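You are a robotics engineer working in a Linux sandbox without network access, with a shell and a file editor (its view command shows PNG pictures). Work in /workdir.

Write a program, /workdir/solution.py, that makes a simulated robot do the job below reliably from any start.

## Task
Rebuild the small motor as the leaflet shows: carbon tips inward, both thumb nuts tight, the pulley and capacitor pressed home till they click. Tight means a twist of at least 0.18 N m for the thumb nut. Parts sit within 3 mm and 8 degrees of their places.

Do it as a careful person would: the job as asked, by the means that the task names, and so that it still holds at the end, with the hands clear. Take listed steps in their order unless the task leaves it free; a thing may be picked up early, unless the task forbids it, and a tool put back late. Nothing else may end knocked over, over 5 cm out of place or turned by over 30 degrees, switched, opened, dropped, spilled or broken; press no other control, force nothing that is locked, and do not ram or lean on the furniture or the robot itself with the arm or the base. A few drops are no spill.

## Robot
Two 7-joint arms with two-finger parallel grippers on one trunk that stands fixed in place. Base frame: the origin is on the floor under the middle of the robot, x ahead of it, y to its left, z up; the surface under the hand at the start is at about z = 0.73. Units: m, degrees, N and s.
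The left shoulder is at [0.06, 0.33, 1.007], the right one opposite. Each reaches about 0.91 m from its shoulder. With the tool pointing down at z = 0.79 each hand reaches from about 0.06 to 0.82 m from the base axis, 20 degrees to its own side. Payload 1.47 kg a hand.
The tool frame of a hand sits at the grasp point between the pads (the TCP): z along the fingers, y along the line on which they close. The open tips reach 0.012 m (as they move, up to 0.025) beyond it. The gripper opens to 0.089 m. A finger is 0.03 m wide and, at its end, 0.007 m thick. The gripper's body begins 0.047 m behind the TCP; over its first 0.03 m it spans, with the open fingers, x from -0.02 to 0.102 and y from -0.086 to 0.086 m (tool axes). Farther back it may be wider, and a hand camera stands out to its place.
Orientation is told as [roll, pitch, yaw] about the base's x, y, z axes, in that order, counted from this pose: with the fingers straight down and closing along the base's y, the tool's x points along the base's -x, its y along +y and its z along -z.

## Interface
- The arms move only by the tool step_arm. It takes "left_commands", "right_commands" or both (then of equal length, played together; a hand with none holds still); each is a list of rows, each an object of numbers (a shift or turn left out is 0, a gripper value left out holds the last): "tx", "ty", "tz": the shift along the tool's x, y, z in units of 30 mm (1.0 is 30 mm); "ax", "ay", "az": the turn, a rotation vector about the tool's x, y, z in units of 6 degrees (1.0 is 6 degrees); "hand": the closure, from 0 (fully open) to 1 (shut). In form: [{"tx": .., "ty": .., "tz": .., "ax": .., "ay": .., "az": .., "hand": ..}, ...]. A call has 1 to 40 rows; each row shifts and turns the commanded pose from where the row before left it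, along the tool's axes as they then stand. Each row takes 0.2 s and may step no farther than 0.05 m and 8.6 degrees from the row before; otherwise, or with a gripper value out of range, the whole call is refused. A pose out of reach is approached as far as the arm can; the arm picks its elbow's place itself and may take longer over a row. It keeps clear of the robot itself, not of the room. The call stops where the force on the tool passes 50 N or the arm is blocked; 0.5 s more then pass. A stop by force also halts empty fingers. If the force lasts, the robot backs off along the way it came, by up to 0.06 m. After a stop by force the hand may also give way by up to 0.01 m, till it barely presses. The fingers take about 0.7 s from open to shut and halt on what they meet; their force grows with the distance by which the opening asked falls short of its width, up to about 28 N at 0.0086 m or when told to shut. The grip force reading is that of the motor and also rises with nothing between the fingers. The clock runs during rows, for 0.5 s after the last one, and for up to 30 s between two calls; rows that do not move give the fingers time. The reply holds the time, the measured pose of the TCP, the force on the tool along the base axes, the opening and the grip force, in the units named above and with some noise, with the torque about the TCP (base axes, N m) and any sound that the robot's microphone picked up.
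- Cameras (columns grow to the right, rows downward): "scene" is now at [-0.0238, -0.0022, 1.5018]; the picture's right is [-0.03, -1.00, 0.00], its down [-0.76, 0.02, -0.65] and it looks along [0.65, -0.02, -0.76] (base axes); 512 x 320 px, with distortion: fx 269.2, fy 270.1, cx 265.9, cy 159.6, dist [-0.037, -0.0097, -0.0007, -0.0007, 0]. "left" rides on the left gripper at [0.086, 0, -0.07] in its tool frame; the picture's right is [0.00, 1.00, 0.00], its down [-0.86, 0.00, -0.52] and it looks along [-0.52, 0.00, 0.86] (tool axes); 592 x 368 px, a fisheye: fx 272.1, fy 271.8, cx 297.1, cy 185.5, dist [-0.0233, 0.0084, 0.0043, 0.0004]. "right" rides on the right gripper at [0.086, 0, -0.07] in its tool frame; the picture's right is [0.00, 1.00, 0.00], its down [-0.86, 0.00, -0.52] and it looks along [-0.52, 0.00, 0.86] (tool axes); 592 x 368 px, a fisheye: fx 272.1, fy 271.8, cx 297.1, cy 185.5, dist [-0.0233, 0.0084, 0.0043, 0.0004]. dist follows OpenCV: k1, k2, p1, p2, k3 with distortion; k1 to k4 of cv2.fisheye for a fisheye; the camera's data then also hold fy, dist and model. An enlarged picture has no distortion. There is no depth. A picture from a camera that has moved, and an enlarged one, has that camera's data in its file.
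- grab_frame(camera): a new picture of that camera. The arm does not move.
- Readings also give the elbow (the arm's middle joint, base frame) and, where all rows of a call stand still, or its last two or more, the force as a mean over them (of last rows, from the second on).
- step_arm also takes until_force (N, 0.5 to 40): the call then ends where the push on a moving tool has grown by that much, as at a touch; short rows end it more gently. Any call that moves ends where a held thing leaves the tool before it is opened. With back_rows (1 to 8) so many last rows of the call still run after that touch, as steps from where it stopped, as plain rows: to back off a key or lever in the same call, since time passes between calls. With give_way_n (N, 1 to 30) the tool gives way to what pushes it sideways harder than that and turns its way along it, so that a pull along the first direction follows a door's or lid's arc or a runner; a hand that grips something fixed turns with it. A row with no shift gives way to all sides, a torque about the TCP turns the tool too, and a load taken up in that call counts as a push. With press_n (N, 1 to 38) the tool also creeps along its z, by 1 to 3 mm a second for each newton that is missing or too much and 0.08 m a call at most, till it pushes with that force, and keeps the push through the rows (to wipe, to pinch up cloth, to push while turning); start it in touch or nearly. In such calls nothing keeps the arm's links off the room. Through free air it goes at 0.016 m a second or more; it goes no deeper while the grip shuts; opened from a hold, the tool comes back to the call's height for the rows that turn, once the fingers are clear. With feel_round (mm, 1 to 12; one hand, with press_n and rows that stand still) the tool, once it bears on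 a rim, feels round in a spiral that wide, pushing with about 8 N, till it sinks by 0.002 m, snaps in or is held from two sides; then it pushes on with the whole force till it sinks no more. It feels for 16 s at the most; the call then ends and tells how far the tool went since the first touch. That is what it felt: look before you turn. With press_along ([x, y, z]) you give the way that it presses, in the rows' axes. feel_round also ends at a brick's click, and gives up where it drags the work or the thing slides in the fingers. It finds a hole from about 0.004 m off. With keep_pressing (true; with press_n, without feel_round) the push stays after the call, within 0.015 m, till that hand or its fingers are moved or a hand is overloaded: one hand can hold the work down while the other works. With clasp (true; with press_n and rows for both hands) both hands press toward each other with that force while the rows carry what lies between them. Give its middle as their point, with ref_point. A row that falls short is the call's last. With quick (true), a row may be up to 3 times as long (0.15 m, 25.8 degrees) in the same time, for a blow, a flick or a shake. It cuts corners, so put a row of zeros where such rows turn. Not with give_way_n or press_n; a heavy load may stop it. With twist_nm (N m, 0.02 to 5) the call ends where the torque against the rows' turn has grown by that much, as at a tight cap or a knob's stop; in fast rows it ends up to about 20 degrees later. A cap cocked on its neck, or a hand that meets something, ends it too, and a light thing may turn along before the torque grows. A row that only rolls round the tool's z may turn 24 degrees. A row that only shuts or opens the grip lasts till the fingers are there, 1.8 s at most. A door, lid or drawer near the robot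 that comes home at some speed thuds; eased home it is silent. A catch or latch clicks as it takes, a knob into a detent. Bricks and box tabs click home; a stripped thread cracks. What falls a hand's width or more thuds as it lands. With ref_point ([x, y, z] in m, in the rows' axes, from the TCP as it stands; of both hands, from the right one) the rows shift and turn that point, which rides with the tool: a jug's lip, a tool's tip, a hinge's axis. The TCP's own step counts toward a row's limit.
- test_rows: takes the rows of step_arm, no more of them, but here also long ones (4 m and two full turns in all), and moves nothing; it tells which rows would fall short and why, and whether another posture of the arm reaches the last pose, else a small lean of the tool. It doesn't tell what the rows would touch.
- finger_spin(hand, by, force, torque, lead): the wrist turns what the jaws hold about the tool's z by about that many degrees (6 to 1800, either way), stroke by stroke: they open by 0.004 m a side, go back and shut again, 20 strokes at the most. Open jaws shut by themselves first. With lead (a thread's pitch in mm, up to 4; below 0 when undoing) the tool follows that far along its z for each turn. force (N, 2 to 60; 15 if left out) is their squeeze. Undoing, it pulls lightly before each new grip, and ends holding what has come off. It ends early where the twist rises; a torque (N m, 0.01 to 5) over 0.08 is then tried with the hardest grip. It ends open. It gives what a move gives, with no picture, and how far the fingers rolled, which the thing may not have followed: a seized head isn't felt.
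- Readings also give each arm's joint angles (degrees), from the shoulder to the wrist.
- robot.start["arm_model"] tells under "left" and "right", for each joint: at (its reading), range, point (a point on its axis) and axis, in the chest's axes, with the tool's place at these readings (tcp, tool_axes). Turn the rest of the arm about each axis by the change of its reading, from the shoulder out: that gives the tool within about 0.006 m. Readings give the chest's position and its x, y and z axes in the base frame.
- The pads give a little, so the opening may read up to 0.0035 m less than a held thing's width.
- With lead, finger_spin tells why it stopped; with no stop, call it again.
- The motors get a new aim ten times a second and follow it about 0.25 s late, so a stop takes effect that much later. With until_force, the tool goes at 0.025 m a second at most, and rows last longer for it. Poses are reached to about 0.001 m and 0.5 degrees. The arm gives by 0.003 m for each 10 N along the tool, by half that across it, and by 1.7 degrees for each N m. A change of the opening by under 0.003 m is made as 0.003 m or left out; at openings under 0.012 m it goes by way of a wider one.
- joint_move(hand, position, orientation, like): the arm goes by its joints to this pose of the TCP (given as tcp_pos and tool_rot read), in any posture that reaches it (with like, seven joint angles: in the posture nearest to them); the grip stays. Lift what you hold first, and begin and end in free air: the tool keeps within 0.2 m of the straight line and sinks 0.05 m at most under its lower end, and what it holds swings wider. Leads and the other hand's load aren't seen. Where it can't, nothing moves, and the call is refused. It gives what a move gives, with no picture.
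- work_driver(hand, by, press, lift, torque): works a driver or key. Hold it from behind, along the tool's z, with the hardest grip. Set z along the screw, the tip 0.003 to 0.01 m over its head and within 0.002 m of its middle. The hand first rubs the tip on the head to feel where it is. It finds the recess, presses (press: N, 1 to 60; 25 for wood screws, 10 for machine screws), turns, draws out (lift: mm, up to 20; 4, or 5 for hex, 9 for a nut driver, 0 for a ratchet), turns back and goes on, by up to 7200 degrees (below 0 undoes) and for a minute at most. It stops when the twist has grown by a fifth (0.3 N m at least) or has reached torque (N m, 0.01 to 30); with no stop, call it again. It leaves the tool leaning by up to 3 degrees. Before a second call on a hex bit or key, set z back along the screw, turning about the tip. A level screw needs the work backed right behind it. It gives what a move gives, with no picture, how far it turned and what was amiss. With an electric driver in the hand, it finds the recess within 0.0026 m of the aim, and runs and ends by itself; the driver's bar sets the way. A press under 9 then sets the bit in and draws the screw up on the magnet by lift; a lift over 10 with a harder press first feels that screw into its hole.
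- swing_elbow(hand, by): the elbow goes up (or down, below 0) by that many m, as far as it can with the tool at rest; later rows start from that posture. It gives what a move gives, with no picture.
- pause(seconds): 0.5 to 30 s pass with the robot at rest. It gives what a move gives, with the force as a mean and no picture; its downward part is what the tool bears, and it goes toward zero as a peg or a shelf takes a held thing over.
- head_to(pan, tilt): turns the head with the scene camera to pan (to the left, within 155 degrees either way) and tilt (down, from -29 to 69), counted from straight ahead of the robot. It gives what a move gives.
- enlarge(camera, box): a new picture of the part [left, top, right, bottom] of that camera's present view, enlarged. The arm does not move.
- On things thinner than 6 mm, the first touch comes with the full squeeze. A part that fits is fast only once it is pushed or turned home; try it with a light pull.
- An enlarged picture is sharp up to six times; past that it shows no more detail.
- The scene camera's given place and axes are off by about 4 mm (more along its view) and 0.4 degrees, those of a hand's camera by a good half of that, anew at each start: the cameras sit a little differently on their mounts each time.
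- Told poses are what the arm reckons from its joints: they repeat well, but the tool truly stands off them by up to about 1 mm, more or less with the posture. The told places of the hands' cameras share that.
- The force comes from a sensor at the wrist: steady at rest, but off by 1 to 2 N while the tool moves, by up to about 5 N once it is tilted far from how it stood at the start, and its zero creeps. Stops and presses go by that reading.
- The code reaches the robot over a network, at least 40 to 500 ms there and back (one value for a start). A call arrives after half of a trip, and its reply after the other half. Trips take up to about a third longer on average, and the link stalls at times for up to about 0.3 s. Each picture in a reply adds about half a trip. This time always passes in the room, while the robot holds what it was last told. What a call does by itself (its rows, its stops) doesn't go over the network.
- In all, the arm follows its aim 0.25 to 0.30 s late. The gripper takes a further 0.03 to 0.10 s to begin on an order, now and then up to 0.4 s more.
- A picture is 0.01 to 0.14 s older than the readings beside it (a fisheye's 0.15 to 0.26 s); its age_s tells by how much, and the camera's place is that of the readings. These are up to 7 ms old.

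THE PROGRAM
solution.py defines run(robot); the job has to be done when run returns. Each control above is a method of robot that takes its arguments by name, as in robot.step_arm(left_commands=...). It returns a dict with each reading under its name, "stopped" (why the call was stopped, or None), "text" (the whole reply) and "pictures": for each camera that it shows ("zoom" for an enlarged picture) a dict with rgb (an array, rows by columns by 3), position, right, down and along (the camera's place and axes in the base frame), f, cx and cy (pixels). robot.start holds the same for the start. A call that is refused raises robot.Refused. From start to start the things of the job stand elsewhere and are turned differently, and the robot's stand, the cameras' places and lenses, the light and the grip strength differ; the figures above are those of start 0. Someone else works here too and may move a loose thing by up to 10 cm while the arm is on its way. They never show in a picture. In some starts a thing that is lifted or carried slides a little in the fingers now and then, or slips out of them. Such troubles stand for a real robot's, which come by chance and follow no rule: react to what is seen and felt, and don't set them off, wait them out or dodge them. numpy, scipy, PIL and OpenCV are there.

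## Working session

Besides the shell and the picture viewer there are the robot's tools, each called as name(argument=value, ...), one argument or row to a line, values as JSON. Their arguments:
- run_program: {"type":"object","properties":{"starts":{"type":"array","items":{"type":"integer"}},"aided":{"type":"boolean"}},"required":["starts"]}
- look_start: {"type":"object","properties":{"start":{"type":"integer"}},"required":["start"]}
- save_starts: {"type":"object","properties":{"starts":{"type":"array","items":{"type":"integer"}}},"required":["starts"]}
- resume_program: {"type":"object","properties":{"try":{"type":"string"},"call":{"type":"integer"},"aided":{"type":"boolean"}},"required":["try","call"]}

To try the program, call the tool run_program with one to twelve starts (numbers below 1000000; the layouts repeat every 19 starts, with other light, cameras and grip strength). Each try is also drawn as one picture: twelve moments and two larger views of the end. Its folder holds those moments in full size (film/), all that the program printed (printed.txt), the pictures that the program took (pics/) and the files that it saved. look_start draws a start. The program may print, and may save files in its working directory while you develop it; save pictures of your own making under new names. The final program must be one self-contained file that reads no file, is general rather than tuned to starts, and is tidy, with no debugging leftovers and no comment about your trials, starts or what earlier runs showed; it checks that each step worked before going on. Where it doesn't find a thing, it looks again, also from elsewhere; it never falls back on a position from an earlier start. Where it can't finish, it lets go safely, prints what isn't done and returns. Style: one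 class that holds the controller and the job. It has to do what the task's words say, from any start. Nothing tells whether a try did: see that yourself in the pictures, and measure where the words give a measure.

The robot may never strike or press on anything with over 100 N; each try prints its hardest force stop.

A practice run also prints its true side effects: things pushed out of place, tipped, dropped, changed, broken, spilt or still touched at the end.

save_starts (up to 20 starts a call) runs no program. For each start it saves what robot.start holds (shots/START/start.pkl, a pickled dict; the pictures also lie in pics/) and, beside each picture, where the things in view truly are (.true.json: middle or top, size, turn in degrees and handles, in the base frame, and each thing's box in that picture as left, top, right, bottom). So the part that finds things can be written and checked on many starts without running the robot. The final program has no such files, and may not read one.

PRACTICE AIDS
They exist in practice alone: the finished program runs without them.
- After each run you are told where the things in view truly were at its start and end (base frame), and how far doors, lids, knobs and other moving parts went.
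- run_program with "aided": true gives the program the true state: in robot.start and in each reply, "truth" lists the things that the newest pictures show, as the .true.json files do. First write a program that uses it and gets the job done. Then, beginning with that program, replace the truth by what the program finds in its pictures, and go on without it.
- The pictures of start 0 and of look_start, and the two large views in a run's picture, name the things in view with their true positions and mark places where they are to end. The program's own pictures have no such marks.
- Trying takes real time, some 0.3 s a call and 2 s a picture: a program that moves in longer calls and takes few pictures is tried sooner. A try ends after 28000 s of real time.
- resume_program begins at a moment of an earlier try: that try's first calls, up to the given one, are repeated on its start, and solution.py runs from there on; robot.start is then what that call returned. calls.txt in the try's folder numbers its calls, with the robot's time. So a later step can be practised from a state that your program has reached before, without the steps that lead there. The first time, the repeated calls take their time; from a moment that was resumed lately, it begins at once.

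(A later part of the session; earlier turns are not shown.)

```bash
cd /workdir; sed -n 1,420p dev/g_job.py
```

```text
# ---------------------------------------------------------------- the job

SAFE = TABLE + 172          # the hand and its load travel above this height
SHAFT_TOP = 142.0
PROBES = ((0, 0), (1.4, 0), (-1.4, 0), (0, 1.2), (0, -1.2), (2.7, 0), (-2.7, 0), (0, 0))   # where to try a part that balks
SETBACKS = (RuntimeError, ValueError, IndexError, cv2.error)
MOST_SETBACKS = 9           # in one step
SURE = 0.68                 # the score above which a find is taken for true


def step(kind, at, gates, drop=0.0, yaw=0, entered=2.5, fastening=None):
    """A part's place on the base, and the heights at which it may meet something on its way down.

    It may fall by drop, and it has found its way once it is less than entered above its seat."""
    return SimpleNamespace(kind=kind, local=pose(at, turn(Z, yaw)), gates=[gate - at[2] for gate in gates], drop=drop,
                           entered=entered, fastening=fastening)


LEAFLET = [
    step("bearing", (0, 0, 0), (4,), 3.2),
    step("plate", (0, 0, 16), (STUD_TOP,), 3),
    step("holder", (0, 30.3, 21), (25,), yaw=180, entered=2.0),
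    step("holder", (0, -30.3, 21), (25,), entered=2.0),
    *(step("sleeve", (*stud, 21), (STUD_TOP,), 6, entered=4) for stud in STUDS),
    step("stator", (0, 0, 40), (STUD_TOP - 11,), 3),
    step("rotor", (0, 0, 1), (25, 16, 9)),
    *(step("sleeve", (*stud, 75), (STUD_TOP,), 6, entered=4) for stud in STUDS),
    step("fan", (0, 0, 90.3), (SHAFT_TOP,), 3, entered=4),
    step("bracket", (0, 0, 105), (STUD_TOP,), 3),
    *(step("washer", (*stud, 113), (STUD_TOP,), 5) for stud in STUDS),
    step("bearing", (0, 0, 113), (SHAFT_TOP, 118), 4),
    *(step("nut", (*stud, 115), (STUD_TOP,), entered=7.8, fastening="thread") for stud in STUDS),
    step("capacitor", (*CLIP, 0), (9,), entered=12, fastening="click"),
    step("pulley", (0, 0, 125.5), (SHAFT_TOP,), entered=9, fastening="click"),
]
KINDS = [place.kind for place in LEAFLET]


def thing(kind, T, score=1.0):
    return SimpleNamespace(kind=kind, shape=SHAPES[kind], T=T, score=score, information=belief(8, 15), detours=None)


def middle_of(item):
    return carry(item.T, item.shape.middle)


def solids_of(things):
    return np.concatenate([np.zeros((0, 18, 4))] + [planes_at(item.T, item.shape.planes) for item in things])


class MotorBuilder:
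    """Finds the parts with the cameras and puts the motor together; a RuntimeError stands for a setback."""

    def __init__(self, robot):
        self.robot = robot
        self.lenses = {name: {key: value for key, value in picture.items() if key != "rgb"}
                       for name, picture in robot.start["pictures"].items()}
        chest = 1000 * np.array(robot.start["chest position"])
        self.arms = {name: SimpleNamespace(name=name, side=side, shoulder=chest + (60, 330 * side, 0), mount=np.eye(4),
                                           opening=WIDEST, load=None, parked=False)
                     for name, side in (("left", 1), ("right", -1))}
        self.read(robot.start)
        for arm in self.arms.values():
            arm.aim = arm.tool
        self.head_mount = np.eye(4)
        self.fixtures, self.loose, self.built = {}, [], []
        self.prepared, self.clicked = False, False
        self.setbacks, self.misses, self.doubts = 0, [], []

    @property
    def base(self):
        return self.fixtures["base"]

    def things(self, but=None):
        return [item for item in (*self.fixtures.values(), *self.loose, *self.built) if item is not but]

    # ------------------------------------------------------------ moving

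    def read(self, reply):
        for name, arm in self.arms.items():
            if name + "_tcp_pos" in reply:
                R = Rotation.from_euler("xyz", reply[name + "_tool_rot"], degrees=True).as_matrix() @ FINGERS_DOWN
                arm.tool = pose(1000 * np.array(reply[name + "_tcp_pos"]), R)
                arm.force, arm.torque = np.array(reply[name + "_force"]), np.array(reply[name + "_torque"])
                arm.width, arm.joints = 1000 * reply[name + "_grip_width"], reply[name + "_joint angles"]

    def call(self, control, **arguments):
        try:
            reply = getattr(self.robot, control)(**arguments)
        except self.robot.Refused as refusal:
            raise RuntimeError(f"{control} was refused: {refusal}") from refusal
        self.read(reply)
        self.clicked |= "snap" in reply["text"]
        return reply

    def drive(self, arm, poses, **options):
        """Take the tool through the poses, one a row; gives the last reply."""
        arm.parked = False
        for first in range(0, len(poses), 40):
            some = poses[first:first + 40]
            reply = self.call("step_arm", **{arm.name + "_commands": rows_through([arm.aim] + some, arm.opening)}, **options)
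            if reply["stopped"] or "out of reach" in reply["text"]:
                arm.aim = arm.tool
                break
            arm.aim = some[-1]
        return reply

    def glide(self, arm, goal, stride=40, still=0):
        """Go straight to the goal, through free air."""
        if not self.follow(arm, between(arm.aim, goal, stride), still):
            raise RuntimeError(f"the {arm.name} hand does not reach where it should")

    def follow(self, arm, poses, still):
        """Pass through the poses in free air, and after still rows learn from where the tool rests; whether it gets there."""
        stopped = self.drive(arm, poses + poses[-1:] * still)["stopped"]
        if stopped:
            raise RuntimeError(f"the {arm.name} hand was stopped: {stopped}")
        arrived = arm.aim is not arm.tool
        if arrived and still:
            arm.aim = nudged(arm.aim, 0.6 * difference(arm.tool, arm.aim))
        return arrived

    def settle_at(self, arm, goal, tolerance=0.4):
        """Go to the goal, and correct for where the tool truly comes to rest."""
        for _ in range(3):
            self.glide(arm, goal, 15, still=1)
            if norm(difference(arm.tool, goal)[:3] * (1, 1, 0.5)) < tolerance:
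                break

    def grip(self, arm, opening):
        arm.opening = float(np.clip(opening, 0, WIDEST))
        self.drive(arm, [arm.aim])

    def raised(self, arm, tools):
        """These poses, each as much higher as the hand, its load and the wrist need to travel safely."""
        skyline = height_map(self.things(), (600, 0), 800, SAFE, (15, 60), 5.0)
        points = np.vstack(gripper_points(round(arm.opening)))
        if arm.load:
            points = np.vstack([points, carry(arm.load.grip, arm.load.shape.skin)])
        x, y, z = posture(arm.shoulder, tools)[0].T
        rises = np.maximum(sunk(skyline, tools, points), height_at(skyline, x, y, 1) + 50 - z)
        return [shifted(tool, max(rise, 0) * Z) for tool, rise in zip(tools, rises)]

    def travel(self, arm, goal, still=2):
        """Go to the goal, once the other hand is out of the way; an arm that gets twisted comes anew, by its joints."""
        for other in self.arms.values():
            if other is not arm and not other.parked:
                self.park(other)
        if not self.cross(arm, goal, still) or twisted(arm.joints):
            self.rest_at(arm, at_height([carry(self.base.T, (-150 * arm.side, -70, 0))[:2]], 1000)[0])
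            self.swing(arm, within_reach(arm.shoulder, shifted(self.raised(arm, goal[None])[0], 55 * Z)))
            if not self.cross(arm, goal, still):
                raise RuntimeError(f"the {arm.name} hand does not reach where it should")

    def cross(self, arm, goal, still):
        """Go straight up, across above everything, and straight down to the goal; whether the hand gets there."""
        start = arm.aim
        if norm(difference(goal, start)[:2]) < 3 and norm(difference(goal, start)[3:]) < 0.05:
            return self.follow(arm, between(start, goal, 40), still)
        first, last = (posture(arm.shoulder, tool)[2] for tool in (start, goal))
        first += 360 * round((arm.side * arm.joints[6] - first) / 360)
        count = int(max(norm(goal[:3, 3] - start[:3, 3]) / 40, (abs(last - first) + angle_between(start[:3, 2], goal[:3, 2])) / 7)) + 1
        blends = [(1 - s) * start + s * goal for s in np.linspace(0, 1, count + 1)]
        way = [tool_at(arm.shoulder, T[:3, 3], unit(T[:3, 2]), roll) for T, roll in zip(blends, np.linspace(first, last, count + 1))]
        way = self.raised(arm, np.array(way))
        heights = np.array([T[2, 3] for T in way])
        arch = np.minimum(np.maximum.accumulate(heights), np.maximum.accumulate(heights[::-1])[::-1])
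        way = [shifted(T, rise * Z) for T, rise in zip(way, arch - heights)]
        poses = [start]
        for corner in (*way, goal):
            for T in between(poses[-1], corner, 45, 8.3):
                poses += between(poses[-1], within_reach(arm.shoulder, T), 48, 8.4)
        return self.follow(arm, poses[1:], still)

    def swing(self, arm, goal):
        """Go to the goal by the joints, into the easy posture."""
        angles = Rotation.from_matrix(goal[:3, :3] @ FINGERS_DOWN).as_euler("xyz", degrees=True)
        self.call("joint_move", hand=arm.name, position=(goal[:3, 3] / 1000).tolist(), orientation=angles.tolist(),
                  like=easy_joints(arm.shoulder, goal))
        arm.aim = goal

    def rest_at(self, arm, position):
        """Bring the hand to a place high above everything, fingers down, and straighten the arm out there."""
        goal = within_reach(arm.shoulder, tool_at(arm.shoulder, position, -Z, 0))
        if not self.cross(arm, goal, still=0) or abs(arm.joints[2]) > 20 or abs(arm.joints[4]) > 40:
            self.swing(arm, goal)

    def park(self, arm):
        """Bring the hand to its own side, out of the other's way and out of the head's view."""
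        self.rest_at(arm, np.array([330.0, 580 * arm.side, 1010]))
        arm.parked = True

    # ------------------------------------------------------------ looking

    def zoom(self, camera, box, mount):
        return read_view(self.call("enlarge", camera=camera, box=[int(side) for side in box])["pictures"]["zoom"], mount)

    def look(self, arm, points):
        """A sharp view of these points from the hand's camera."""
        pixels = np.array([raw_pixel(self.lenses[arm.name], arm.tool @ CAMERA, point) for point in points])
        pixels = np.clip(pixels, 0, (592, 368))
        size = min(max(np.ptp(pixels, axis=0).max() + 16, 100), 368)
        corner = np.clip((pixels.min(0) + pixels.max(0) - size) / 2, 0, (592 - size, 368 - size))
        view = self.zoom(arm.name, [*corner, *(corner + size)], arm.mount)
        view.fingers = finger_planes(arm.tool, arm.width)
        return view

    def close_up(self, arm, item, margin):
        points = carry(item.T, thinned(item.shape.skin, 80))
        return self.look(arm, points + margin * unit(points - middle_of(item)))

    def seeing(self, view, item, *more):
        """The view, aware of what stands between the camera and this thing."""
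        near = [other for other in (*self.things(item), *more) if other is not item and "board" not in other.kind
                and norm(middle_of(other) - middle_of(item)) < other.shape.radius + item.shape.radius + 100]
        return SimpleNamespace(**{**vars(view), "blockers": np.concatenate([view.fingers, solids_of(near)])})

    def viewpoint(self, arm, point, yaw, lean, aside=0.0):
        """A safe pose from which the camera faces the point, or looks past it; the yaw counts from the arm's direction."""
        R = tool_frame(np.degrees(np.arctan2(*(point - arm.shoulder)[1::-1])) + 180 + yaw, lean)
        camera = pose(R=R) @ CAMERA
        tool = pose(point - camera[:3, 3] + aside * R[:, 1], R)
        rise = self.raised(arm, tool[None])[0][2, 3] - tool[2, 3]
        tool = shifted(tool, camera[:3, 2] * min(rise, 290) / camera[2, 2])
        return self.raised(arm, within_reach(arm.shoulder, tool)[None])[0]

    def slanting_viewpoint(self, arm, part, next_tool):
        """A pose from which the part shows well, on the slant, and otherwise than from the tool's next pose."""
        middle, points = middle_of(part), carry(part.T, thinned(part.shape.skin, 60))
        others = solids_of([item for item in self.things(part) if not same_place(part.shape, part.T, item.shape, item.T, Z)])
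        yaw, next_eye = posture(arm.shoulder, next_tool)[2], carry(next_tool, CAMERA[:3, 3]) + 45 * Z

        def drawbacks(choice):
            tool = self.viewpoint(arm, middle, choice[0], 31, choice[1])
            eye = carry(tool, CAMERA[:3, 3])
            crossing = max(0, -arm.side * tool[1, 3] - 150) / 50
            alike = max(0, 45 - angle_between(eye - middle, next_eye - middle)) / 12
            return (6 * hidden(points, eye, others, 1.0).mean() + abs(angle_between(eye - middle, Z) - 36) / 12 + crossing + alike
                    + abs(choice[0] - yaw) / 120 + min(strain(arm.shoulder, shifted(tool, (arm.shoulder - middle) / 500)), 20) / 2)

        yaws = np.clip(yaw, -60, 60) + np.array([0, -50, 50])
        turned, aside = sorted(itertools.product(yaws, (-210, 210)), key=drawbacks)[self.setbacks // 2 % 3]
        return self.viewpoint(arm, middle, turned, 31, aside)

    def find_fixtures(self):
        """Find the boards, the base and the leaflet from the head, turning it further if they don't show."""
        for pan, tilt in ((0, 52), (0, 42), (20, 52), (-20, 52), (0, 62)):
            self.call("head_to", pan=pan, tilt=tilt)
            view = self.zoom("scene", (0, 0, 512, 320), self.head_mount)
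            found = find_fixtures(view, TABLE)
            if found and min(score for score, _ in found.values()) > 0.5:
                self.fixtures = {name: thing(name, T) for name, (_, T) in found.items()}
                self.table, self.head = table_outline(view, TABLE), view
                return
        raise RuntimeError("the motor's base and the boards are not to be seen")

    def calibrate_hand(self, arm):
        """Learn how the hand's camera truly sits, and where the base is, from several views of the base."""
        base, sightings = self.base, []
        for yaw, lean in ((0, 31), (90, 20), (45, -5), (-45, 45), (-90, 10)):
            self.travel(arm, self.viewpoint(arm, carry(base.T, 40 * Z), yaw * arm.side, lean))
            view = self.look(arm, carry(base.T, base.shape.skin[::20] * (1.15 if sightings else 1.5)))
            view.blockers = view.fingers
            starts = match_templates(base.shape, view, middle_of(base), TABLE, 12 if sightings else 45,
                                     [turn(Z, a) @ base.T[:3, :3] for a in range(-6, 7, 2)], 1)
            fit = sharp_fit(base.shape, starts[0], view, belief(8, 1.5, 3), reaches=(5, 3, 2, 1.2, 0.7))
            if fit.support > 0.4:
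                sightings.append(("base", view, fit))
                base.T = pose((*fit.T[:2, 3], base.T[2, 3]), aligning(fit.T[:3, 2], Z) @ fit.T[:3, :3])
        if len(sightings) < 3:
            raise RuntimeError(f"the {arm.name} camera does not make out the base")
        arm.mount, poses = calibrate(sightings, {"base": (base.T, belief((10, 10, 0.7), 0.15, 3))})
        base.T = poses["base"]

    def survey(self):
        """Sharp views from the head that cover the table, with both hands out of the way."""
        for arm in self.arms.values():
            if not arm.parked:
                self.park(arm)
        corners = carry(self.base.T, list(itertools.product((-600, 600), (-235, 280), (0, 60))))
        pixels = np.array([raw_pixel(self.lenses["scene"], self.head.T, corner) for corner in corners])
        low, high = np.maximum(pixels.min(0), 0), np.minimum(pixels.max(0), (512, 320))
        size = np.array([176, 110])
        counts = np.ceil((high - low - 30) / (size - 30)).astype(int)
        corners = itertools.product(*(np.linspace(a, max(a, b), n) for a, b, n in zip(low, high - size, counts)))
        return [self.zoom("scene", (*corner, *(corner + size)), self.head_mount) for corner in corners]

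    def calibrate_head(self, views):
        """Learn how the head's camera truly sits from the base, whose place the hands have measured, and the boards."""
        found, sightings = find_fixtures(self.head, TABLE), []
        for name, view in itertools.product(("base", "left board", "right board"), views):
            T = found[name][1]
            if in_frame(view, project(view, T[:3, 3])[0], 50):
                sightings.append((name, view, sharp_fit(SHAPES[name], T, view, belief(15, 1.5, 3), reaches=(6, 4, 2.5, 1.5))))
        priors = {name: (self.fixtures[name].T, belief((30, 30, 0.3), 0.05, 5)) for name in ("left board", "right board")}
        self.head_mount, poses = calibrate([s for s in sightings if s[2].support > 0.3], {**priors, "base": (self.base.T, belief(0.4, 0.1))})
        for view in (*views, self.head):
            view.T = view.told @ self.head_mount
        self.table = table_outline(self.head, TABLE)
        self.fixtures["leaflet"].T = find_fixtures(self.head, TABLE)["leaflet"][1]
        for name in priors:
            self.fixtures[name].T = poses[name]

    def level_at(self, points):
        """The height of the table or the board under the points."""
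        boards = [self.fixtures[name].T for name in ("left board", "right board")]
        over = [(np.abs(carry(inverse(T), points)[..., :2]) < (129, 139)).all(-1) for T in boards]
        return np.select(over, [T[2, 3] for T in boards], TABLE)[()]

    def headroom(self, shape, T):
        """By how much the shape is clear of what it may lie on: the table, a board, its rails, a peg's shoulder or the motor."""
        points = carry(T, shape.skin)
        ground = self.level_at(points)
        for item in (*self.fixtures.values(), *self.built):
            for planes, corners in zip(planes_at(item.T, item.shape.planes), item.shape.corners):
                top, sides = carry(item.T, corners)[:, 2].max(), planes[np.abs(planes[:, 2]) < 0.5]
                if top < points[:, 2].min() + 9.5 and np.ptp(corners[:, :2], axis=0).max() > 9:
                    under = (sides[:, 3] - at_height(points[:, :2], top) @ sides[:, :3].T).min(1) > 1.8
                    ground = np.where(under, np.maximum(ground, top), ground)
        return np.min(points[:, 2] - ground)

    def grounded(self, shape, T, way, snap=0.0):
        """T slid along the way till the shape is on what it lies on, if it is in that or less than snap above it."""
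        gap = self.headroom(shape, T)
        return shifted(T, -gap * np.clip(way / way[2], -1.5, 1.5)) if gap < snap else T

    def find_parts(self, views, kinds, level_at, least=0.5):
        """Add to the loose parts those of these kinds that the views show; level_at gives the height of the ground."""
        eye, screens = views[0].T[:3, 3], solids_of([self.fixtures["leaflet"], *self.built])
        allowed = lambda point: (within(self.table, point) > 5 and not hidden(np.array([point]), eye, screens, 3)[0])
        found = [thing(kind, T, score) for kind in kinds for view in views for score, T in find_kind(SHAPES[kind], view, level_at, allowed)]
        for part in found:
            part.T = self.grounded(part.shape, part.T, eye - middle_of(part), -2.5)
            part.score -= 0.1 * sum(kind == part.kind and norm(middle_of(part) - point) < 20 for kind, point in self.doubts)
        found, self.loose = [part for part in found if part.score > least] + self.loose, []
        for part in sorted(found, key=lambda part: -part.score):
            known = self.loose + self.built
            wanted = sum(other.kind == part.kind for other in known) < KINDS.count(part.kind)
            if wanted and not any(same_place(part.shape, part.T, other.shape, other.T, eye) for other in known):
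                self.loose.append(part)

    def lacking(self, kind):
        """Whether a part of this kind is neither built in nor surely seen."""
        return sum(part.kind == kind and part.score > SURE for part in self.loose + self.built) < KINDS.count(kind)

    def nearer_arm(self, point):
        return min(self.arms.values(), key=lambda arm: norm(arm.shoulder - point))

    def search_motor(self, place):
        """Look from both sides for a part that has come to lie in its place, askew on it, or on the base."""
        part = thing(place.kind, self.base.T @ place.local)
        for arm in self.arms.values():
            self.travel(arm, self.slanting_viewpoint(arm, part, tool_at(arm.shoulder, middle_of(part), -Z, 0)))
            view = self.seeing(self.register(arm), part)
            part.T = self.base.T @ place.local
            if not place.fastening and sits_at(part.shape, part.T, view):
                return self.enter(part, place.local)
            fit = locate(part.shape, view, middle_of(part) + 3 * Z, foot(part.shape, part.T) + 3, 15)
            if fit and fit.score > 0.95 and not any(item.kind == part.kind and norm(middle_of(item) - carry(fit.T, part.shape.middle)) < 12
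                                                    for item in self.built):
                return self.loose.append(thing(place.kind, fit.T, fit.score))
            for level in {self.base.T[2, 3], part.T[2, 3]}:
                self.find_parts([view], [place.kind], lambda point: level, 0.8)
            if not self.lacking(place.kind):
                return

    def search_table(self, kind):
        """Look for a missing part all over the table, with the hands' cameras."""
        for aside, back in itertools.product((0, -260, -520, 260, 520), (-100, 130)):
            if not self.lacking(kind):
                return
            point = carry(self.base.T, (aside, back, 0))
            arm = self.nearer_arm(point)
            self.travel(arm, self.viewpoint(arm, point, 0, 31))
            view = self.look(arm, point + at_height(circle_points(220, n=8), 0))
            view.blockers = view.fingers
            self.find_parts([view], [kind], self.level_at, SURE)

    def note(self, part, fit, view, afresh=False):
        """Take a fit into what is known of a loose part: afresh, that is only about how high it lies."""
        shape, centre = part.shape, pose(part.shape.middle)
        if afresh:
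            before, known = shifted(fit.T, (foot(shape, part.T) + 3 - foot(shape, fit.T)) * Z), belief((50, 50, 4), 30)
        else:
            before, known = part.T, loosened(part.information, np.linalg.inv(belief(0.5, 0.4)))
        T, part.information = merged(fit.T @ centre, trusted(shape, fit, view, 0.03 if afresh else 0.012), before @ centre, known)
        T = T @ inverse(centre)
        level = levelled(shape, T)
        part.T = self.grounded(shape, level, np.linalg.inv(part.information)[:3, 2], 0.0 if level is T else 3.5)
        part.score = fit.score

    def inspect(self, arm, part, next_tool):
        """Look at a loose part on the slant, to see how it lies."""
        middle = middle_of(part)
        self.travel(arm, self.slanting_viewpoint(arm, part, next_tool))
        view = self.look(arm, middle + at_height(circle_points(part.shape.radius + 45, n=8), 0))
        fit = locate(part.shape, self.seeing(view, part), middle, foot(part.shape, part.T), 16)
        if not fit or fit.score < 0.75:
            self.doubts.append((part.kind, middle))
            self.loose = [other for other in self.loose if other is not part]
            raise RuntimeError(f"the {part.kind} is not where it was")
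        self.note(part, fit, view, afresh=True)

    def sight(self, arm):
        """Measure how the held part sits in the fingers."""
        part = arm.load
        if not self.holds(arm):
            raise RuntimeError(f"the {part.kind} has slipped out of the fingers")
        part.T, pinch, centre = arm.tool @ part.grip, arm.tool @ part.pinch, pose(part.shape.middle)
        view = self.seeing(self.close_up(arm, part, 8), part)
        fit = fit_held(part.shape, part.T, view, pinch)
        if fit.support < 0.35:
            raise RuntimeError(f"the {part.kind} does not show in the fingers")
        seen, taken = (fit.T @ centre, trusted(part.shape, fit, view, 0.012)), arm.tool @ part.taken @ centre
        known = belief_about(pinch, taken, (1.5, 0.5, 0.6), (0.7, 4, 0.7))
        if surprise(*seen, taken, known) > 3.5:
            known = belief_about(pinch, taken, (8, 0.5, 8), (1.5, 20, 1.5))
        part.T = merged(*seen, taken, known)[0] @ inverse(centre)
        part.grip = inverse(arm.tool) @ part.T
```

```bash
cd /workdir; sed -n 421,800p dev/g_job.py
```

```text
    def register(self, arm):
        """Measure the base, and with it the motor; gives the view."""
        base, load = self.base, [arm.load] if arm.load else []
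        points = np.vstack([carry(item.T, thinned(item.shape.skin, 80)) for item in (base, *self.built)])
        view = self.look(arm, points)
        starts = [shifted(base.T, by) for by in (0 * X, 2 * X, -2 * X, 2 * Y, -2 * Y)]
        fit = self.fit_base(starts, self.seeing(view, base, *load))
        if fit.support < 0.35:
            view = self.look(arm, points + 110 * unit((points - middle_of(base)) * (1, 1, 0)))
            view.blockers = view.fingers
            rotations = [turn(Z, yaw) @ base.T[:3, :3] for yaw in range(-45, 46, 3)]
            fit = max(fit, self.fit_base(match_templates(base.shape, view, middle_of(base), TABLE + 1.5, 110, rotations), view),
                      key=lambda fit: fit.support)
        if fit.support < 0.3:
            raise RuntimeError("the base is not where it was")
        base.T = fit.T
        for item in self.built:
            item.T = base.T @ item.local
        return view

    def fit_base(self, starts, view):
        """The first good fit of the base from these starts, or else the best."""
        fits = []
        for T in starts:
            level = pose(T[:3, 3], aligning(T[:3, 2], Z) @ T[:3, :3])
            fits.append(sharp_fit(self.base.shape, T, view, belief((2, 2, 0.7), 0.15, 1), level, (3.0, 2.0, 1.2, 0.7, 0.5)))
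            if fits[-1].support > 0.7:
                break
        return max(fits, key=lambda fit: fit.support, default=SimpleNamespace(support=0.0))

    def seated(self, arm, part):
        """Whether the part shows at its place, from where the hand is or else on the slant."""
        for slanting in (False, True):
            if slanting:
                self.travel(arm, self.slanting_viewpoint(arm, part, arm.tool))
            view = self.register(arm)
            part.T = self.base.T @ part.local
            if sits_at(part.shape, part.T, self.seeing(view, part)):
                return True
        return False

    # ------------------------------------------------------------ planning

    def rate(self, part, T, holds, slacks=(4.5, 2.5, 10), drop=0.0, rise=40.0):
        shoulders = {name: arm.shoulder for name, arm in self.arms.items()}
        return rate_grasps(part.kind, T, holds, self.things(part), shoulders, slacks, drop, rise, self.misses)

    def motor_top(self):
        return max(carry(item.T, item.shape.skin)[:, 2].max() for item in (self.base, *self.built))

    def rate_place(self, part, place, holds):
        target = self.base.T @ place.local
        leaves = self.rate(part, target, holds, (2.2,), place.drop, self.motor_top() + 12 - target[2, 3])
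        for leave in leaves:
            leave.final = True
            if place.fastening == "thread" and not spins_true(leave.hold):
                leave.cost = np.inf
        return leaves

    def free_spots(self, part):
        """Bare, flat places in front of the base and to each side of it, where the part can be set down."""
        ground = height_map(self.things(part), self.base.T[:2, 3], 750, TABLE, (0,), 5.0)
        heights = ground.layers[0].reshape(ground.size, -1)
        points = np.dstack([ground.origin + ground.cell * (np.moveaxis(np.indices(heights.shape), 0, -1) + 0.5), heights])
        inland = np.zeros(heights.shape, np.uint8)
        cv2.fillConvexPoly(inland, np.int32((self.table[:, ::-1] - ground.origin[::-1]) / ground.cell), 1)
        flat = cv2.morphologyEx(heights, cv2.MORPH_GRADIENT, np.ones((3, 3))) < 1
        room = ground.cell * ndimage.distance_transform_edt(flat & (inland > 0) & (heights < self.level_at(points) + 1))
        merits = [np.minimum(room, 100) - 0.15 * norm(points - carry(self.base.T, seed)) for seed in ((0, -120, 0), (-300, 0, 0), (300, 0, 0))]
        best = {np.unravel_index(merit.argmax(), merit.shape) for merit in merits}
        return [points[index] for index in best if room[index] > min(part.shape.radius + 5, room.max() - 1)]

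    def stops(self, part, holds, drop=0.0):
        """The leavings for each way in which the part can rest on each free spot; those that may topple or roll off cost more."""
        found, shape = [], part.shape
        for spot, R in itertools.product(self.free_spots(part), attitudes(shape, 45)):
            T = pose(spot - R @ shape.middle, R)
            T = shifted(T, (spot[2] - foot(shape, T)) * Z)
            rolls = part.kind not in PERIODS and abs(R[2, 2]) < 0.5
            risk = 8 * (carry(T, shape.middle)[2] > spot[2] + 45) + 3 * rolls * abs(R[1, 2]) * (within(self.table, spot) < 130)
            found.append(self.rate(part, T, holds, (4.5,), drop))
            for leave in found[-1]:
                leave.cost += risk
        return found

    def plan(self, part, place, near=None):
        """The cost, taking and leaving that best bring the part on towards its place; near is the taking planned before.

        Where no way shows, there is no leaving, and the taking is only a pose to look from."""
        holds = grasps(part.kind)
        takes, leaves = self.rate(part, part.T, holds), self.rate_place(part, place, holds)
        for take in takes if near else ():
            take.cost += 1.5 * (take.hand != near.hand or norm(difference(take.tool, near.tool)[3:]) > 0.15)
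        best = best_pair(takes, leaves)
        if near and best[0] > REGRASP + 4:
            part.detours = part.detours or detours(self.stops(part, holds), leaves)
            best = min(best, best_pair(takes, part.detours), key=lambda pair: pair[0])
        if best[0] < np.inf:
            return best
        arm = self.nearer_arm(middle_of(part))
        return 20.0, SimpleNamespace(hand=arm.name, tool=self.viewpoint(arm, middle_of(part), 0, 10), opening=WIDEST), None

    def present_hold(self, arm):
        return SimpleNamespace(**{**vars(arm.load.hold), "T": inverse(arm.load.grip)})

    # ------------------------------------------------------------ handling

    def holds(self, arm):
        """Whether the fingers are still kept apart by their load."""
        return arm.width > arm.opening + 3

    def hover(self, part, place):
        """Measure the part from two sides, ending above it; gives the taking and the leaving."""
        _, take, _ = self.plan(part, place)
        self.inspect(self.arms[take.hand], part, take.tool)
        _, take, leave = self.plan(part, place, take)
        for _ in range(4):
            arm = self.arms[take.hand]
            arm.opening = take.opening
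            top = carry(part.T, part.shape.skin)[:, 2].max()
            self.travel(arm, shifted(take.tool, max(35, top + 35 - take.tool[2, 3]) * Z) if leave else take.tool)
            view = self.seeing(self.close_up(arm, part, 12), part)
            fit = follow_up(part.shape, part.T, view, 12)
            if fit.score < 0.7:
                break
            self.note(part, fit, view)
            poised, (_, take, leave) = leave is not None, self.plan(part, place, take)
            if not leave:
                raise RuntimeError(f"no way shows to take the {part.kind}")
            if poised and take.hand == arm.name and norm(difference(take.tool, arm.aim)[3:]) < 0.15:
                return take, leave
        self.misses.append(take.tool)
        raise RuntimeError(f"the {part.kind} does not lie as it did")

    def pick(self, part, take, leave):
        """Come down round the part and close the fingers on it."""
        arm = self.arms[take.hand]
        arm.opening = take.opening
        self.misses.append(take.tool)
        self.settle_at(arm, shifted(take.tool, (arm.aim[2, 3] - take.tool[2, 3]) * Z), 1.0)
        near = shifted(take.tool, 3 * Z)
        if self.drive(arm, between(arm.aim, near, 5) + between(near, take.tool, 1.5), until_force=6)["stopped"]:
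            if arm.tool[2, 3] > take.tool[2, 3] + 2.5:
                raise RuntimeError(f"the fingers met something on their way to the {part.kind}")
            self.glide(arm, shifted(arm.tool, Z))
        self.grip(arm, take.hold.width - 10)
        if not -4 < arm.width - take.hold.width < 2:
            self.grip(arm, take.opening)
            raise RuntimeError(f"the fingers did not close on the {part.kind}")
        planned, up = inverse(take.tool) @ part.T, unit(arm.tool[2, :3] * (1, 0, 1))
        leave.part, part.hold = leave.tool @ planned, take.hold
        part.grip = part.taken = shifted(planned, (inverse(arm.tool) @ take.tool)[:3, 3] * (1, 0, 1))
        part.pinch = pose(carry(inverse(take.hold.T), take.hold.pivot), np.c_[np.cross(Y, up), Y, up])
        self.misses.pop()
        self.loose = [other for other in self.loose if other is not part]
        arm.load = part

    def release(self, arm, opening):
        """Open the fingers, and draw the hand straight up."""
        self.grip(arm, opening)
        arm.load = None
        self.glide(arm, within_reach(arm.shoulder, self.raised(arm, arm.aim[None])[0]), 25, still=2)

    def set_down(self, arm, leave):
        """Lay the held part on a free spot, by feel."""
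        part, near = arm.load, shifted(leave.tool, (leave.lift + 7) * Z)
        self.travel(arm, shifted(near, 30 * Z), still=1)
        self.drive(arm, between(arm.aim, near, 4) + between(near, shifted(near, -9 * Z), 1.2), until_force=4)
        part.T, held = arm.tool @ part.grip, self.holds(arm)
        part.T = shifted(part.T, -self.headroom(part.shape, part.T) * Z)
        self.release(arm, leave.opening)
        if not held:
            raise RuntimeError(f"the {part.kind} has slipped out of the fingers")
        self.loose.append(part)

    def lower(self, arm, seat, place, end, free):
        """Lower the held part by feel towards end mm above its seat, easing it where it binds; gives how far above it stays."""
        for _ in range(4):
            heights = [arm.aim[2, 3] - seat[2, 3]]
            while len(heights) == 1 or heights[-1] > end:
                slow = any(-4 < heights[-1] - gate < 8 for gate in (*place.gates, end))
                heights.append(max(heights[-1] - (1.5 if slow else 5), end))
            stopped = self.drive(arm, [shifted(seat, height * self.base.T[:3, 2]) for height in heights[1:]], until_force=6)["stopped"]
            short = arm.tool[2, 3] - seat[2, 3]
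            if not stopped or not max(place.entered, end + 1.5) < short < place.gates[0] - 7:
                break
            seat = shifted(seat, (arm.tool[:3, 3] - seat[:3, 3] + np.clip(0.15 * (arm.force - free), -0.8, 0.8)) * (1, 1, 0))
        return short

    def come_over(self, arm, leave, place):
        """Bring the held part over the motor, measure both, and plan anew if it has slid in the fingers; gives the leaving."""
        part = arm.load
        for _ in range(2):
            local = inverse(self.base.T) @ leave.part
            above = shifted(leave.tool, (self.motor_top() + 10 - foot(part.shape, leave.part)) * Z)
            self.travel(arm, shifted(above, -unit(above[:3, 0] * (1, 1, 0)) * 25))
            self.register(arm)
            self.sight(arm)
            slid = difference(leave.tool @ part.grip @ pose(part.shape.middle), leave.part @ pose(part.shape.middle))
            if norm(slid[:3]) < 3 and norm(slid[3:]) < 0.1:
                part.local = local
                return leave
            leaves = self.rate_place(part, place, [self.present_hold(arm)])
            leave = next(leave for leave in leaves if leave.hand == arm.name)
            if leave.cost == np.inf:
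                break
        raise RuntimeError(f"the {part.kind} has slid too far in the fingers")

    def insert(self, arm, leave, place):
        """Lower the held part onto its seat; where it balks, measure it again and try a little to one side."""
        part = arm.load
        for attempt, (ahead, aside) in enumerate(PROBES):
            if attempt:
                self.sight(arm)
            seat = self.base.T @ part.local @ inverse(part.grip)
            across = unit(seat[:3, 1] * (1, 1, 0))
            seat = shifted(seat, ahead * np.cross(across, Z) + aside * across)
            if not attempt:
                self.glide(arm, shifted(seat, (arm.aim[2, 3] - seat[2, 3]) * Z), still=1)
            poised = shifted(seat, (place.gates[0] + 6) * self.base.T[:3, 2])
            if arm.aim[2, 3] > poised[2, 3] + 15 and self.drive(arm, between(arm.aim, poised, 5), until_force=8)["stopped"]:
                break
            self.settle_at(arm, poised)
            self.clicked, free = False, arm.force
            short = self.lower(arm, seat, place, leave.lift if leave.lift > 0.5 else -2, free)
            entered = short < max(place.entered, leave.lift + 1.3, 7 * (attempt == len(PROBES) - 1))
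            if not self.holds(arm):
                raise RuntimeError(f"the {part.kind} has slipped out of the fingers")
            if entered and (place.fastening != "click" or self.press_home(arm, free)):
                return
            self.glide(arm, shifted(arm.aim, (seat[2, 3] + place.gates[0] + 6 - arm.aim[2, 3]) * Z), 5, still=1)
        self.misses.append(leave.tool)
        raise RuntimeError(f"the {part.kind} does not go home")

    def press_home(self, arm, free):
        """Press the held part down; whether it has clicked, or else withstands a light pull."""
        for force in (30, 38):
            if not self.clicked:
                self.drive(arm, [arm.aim] * 10, press_n=force, press_along=(-arm.aim[2, :3]).tolist())
                arm.aim = arm.tool
        for _ in range(9):
            if self.clicked or arm.force[2] < free[2] - 6:
                return True
            self.glide(arm, shifted(arm.aim, 2 * Z))
        return False

    def screw_down(self, arm, place):
        """Spin the nut down its stud till it is tight; whether it has made all its turns on the way."""
        over_stud = lambda tips: pose(carry(self.base.T, (*place.local[:2, 3], tips + fingertip(arm.load.hold.width))),
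                                      aligning(arm.tool[:3, 2], -self.base.T[:3, 2]) @ arm.tool[:3, :3])
        rolled, stalls = 0, 0
        for call in range(8):
            astray = difference(arm.tool, over_stud(126))
            if call or norm(astray[:2]) > 1.5 or norm(astray[3:]) > 0.04:
                self.grip(arm, 34)
                self.settle_at(arm, over_stud(126 if call else 129), 0.6)
            reply = self.call("finger_spin", hand=arm.name, by=1800, force=15, torque=0.3, lead=1.0)
            arm.aim, arm.opening = arm.tool, 34
            rolled += abs(reply.get("fingers rolled", 0))
            stalls = stalls + 1 if "twist" in (reply["stopped"] or "") else 0
            if stalls > 1 or (stalls and rolled > 1900):
                return rolled > 1900
        raise RuntimeError("the nut does not come tight")

    def enter(self, part, local):
        part.local, part.T, part.score = local, self.base.T @ local, 1.0
        self.built.append(part)
        self.setbacks, self.misses = 0, []

    def put(self, arm, leave, place):
        """Set the held part in its place, fasten it if it is of that kind, and make sure that it sits."""
        part = arm.load
        leave = self.come_over(arm, leave, place)
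        self.insert(arm, leave, place)
        fast = self.screw_down(arm, place) if place.fastening == "thread" else place.fastening and self.clicked
        self.release(arm, max(leave.opening, arm.opening))
        if not (fast or self.seated(arm, part)):
            raise RuntimeError(f"the {part.kind} does not sit in its place")
        self.enter(part, part.local)

    # ------------------------------------------------------------ the whole job

    def prepare(self):
        for arm in self.arms.values():
            self.park(arm)
        self.find_fixtures()
        for arm in self.arms.values():
            self.calibrate_hand(arm)
        views = self.survey()
        self.calibrate_head(views)
        self.find_parts(views, set(KINDS), self.level_at)
        self.prepared = True

    def fit(self, place):
        """Do one step of the leaflet, setting the part down on the way where it has to be held otherwise."""
        parts = [part for part in self.loose if part.kind == place.kind]
        if not parts:
            raise RuntimeError(f"no {place.kind} is to be seen")
        part = min(parts, key=lambda part: self.plan(part, place)[0] + 20 * (part.score < SURE) - 50 * self.on_motor(part))
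        for _ in range(4):
            take, leave = self.hover(part, place)
            self.pick(part, take, leave)
            if leave.final:
                return self.put(self.arms[take.hand], leave, place)
            self.set_down(self.arms[take.hand], leave)
        raise RuntimeError(f"the {part.kind} can't be brought into a hold that suits its place")

    def on_motor(self, part):
        return bool((np.abs(carry(inverse(self.base.T), middle_of(part))[:2]) < (75, 60)).all())

    def free_hands(self):
        """Set down whatever a hand still holds."""
        for arm in self.arms.values():
            arm.aim = arm.tool
            if arm.load and self.holds(arm):
                stops = self.stops(arm.load, [self.present_hold(arm), arm.load.hold], drop=10)
                leave = min((leave for leave in itertools.chain(*stops) if leave.hand == arm.name), key=lambda leave: leave.cost)
                if leave.cost == np.inf:
                    raise RuntimeError(f"there is no room to set the {arm.load.kind} down")
                self.set_down(arm, leave)
            arm.load = None

    def recover(self):
        """After a setback: free the hands, and find anew all parts that are not where they were."""
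        place = LEAFLET[len(self.built)]
        self.free_hands()
        views = self.survey()
        self.loose = [part for part in self.loose if part.kind != place.kind and any(still_there(part.shape, part.T, view) for view in views)]
        self.find_parts(views, {kind for kind in KINDS if self.lacking(kind)}, self.level_at)
        for part in [part for part in self.loose if part.kind == place.kind and part.score < SURE]:
            with contextlib.suppress(RuntimeError):
                arm = self.nearer_arm(middle_of(part))
                self.inspect(arm, part, tool_at(arm.shoulder, middle_of(part), -Z, 0))
        if self.lacking(place.kind):
            self.search_motor(place)
            self.search_table(place.kind)

    def withdraw(self):
        """Let go of any load on firm ground, and take both hands clear of the work."""
        with contextlib.suppress(*SETBACKS):
            self.free_hands()
        for arm in self.arms.values():
            with contextlib.suppress(*SETBACKS):
                if arm.load:
                    self.drive(arm, between(arm.aim, shifted(arm.aim, (TABLE - arm.aim[2, 3]) * Z), 4), until_force=5)
                    self.release(arm, arm.load.hold.width + 8)
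                if not arm.parked:
                    self.park(arm)

    def run(self):
        trouble = None
        while len(self.built) < len(LEAFLET) and self.setbacks <= MOST_SETBACKS:
            try:
                if not self.prepared:
                    self.prepare()
                elif trouble:
                    self.recover()
                else:
                    self.fit(LEAFLET[len(self.built)])
                trouble = None
            except SETBACKS as setback:
                trouble = setback
                self.setbacks += 1
        self.withdraw()
        if len(self.built) < len(LEAFLET):
            print(f"Not done, because {trouble}. Still to fit: {', '.join(KINDS[len(self.built):])}.")


def run(robot):
    MotorBuilder(robot).run()
```

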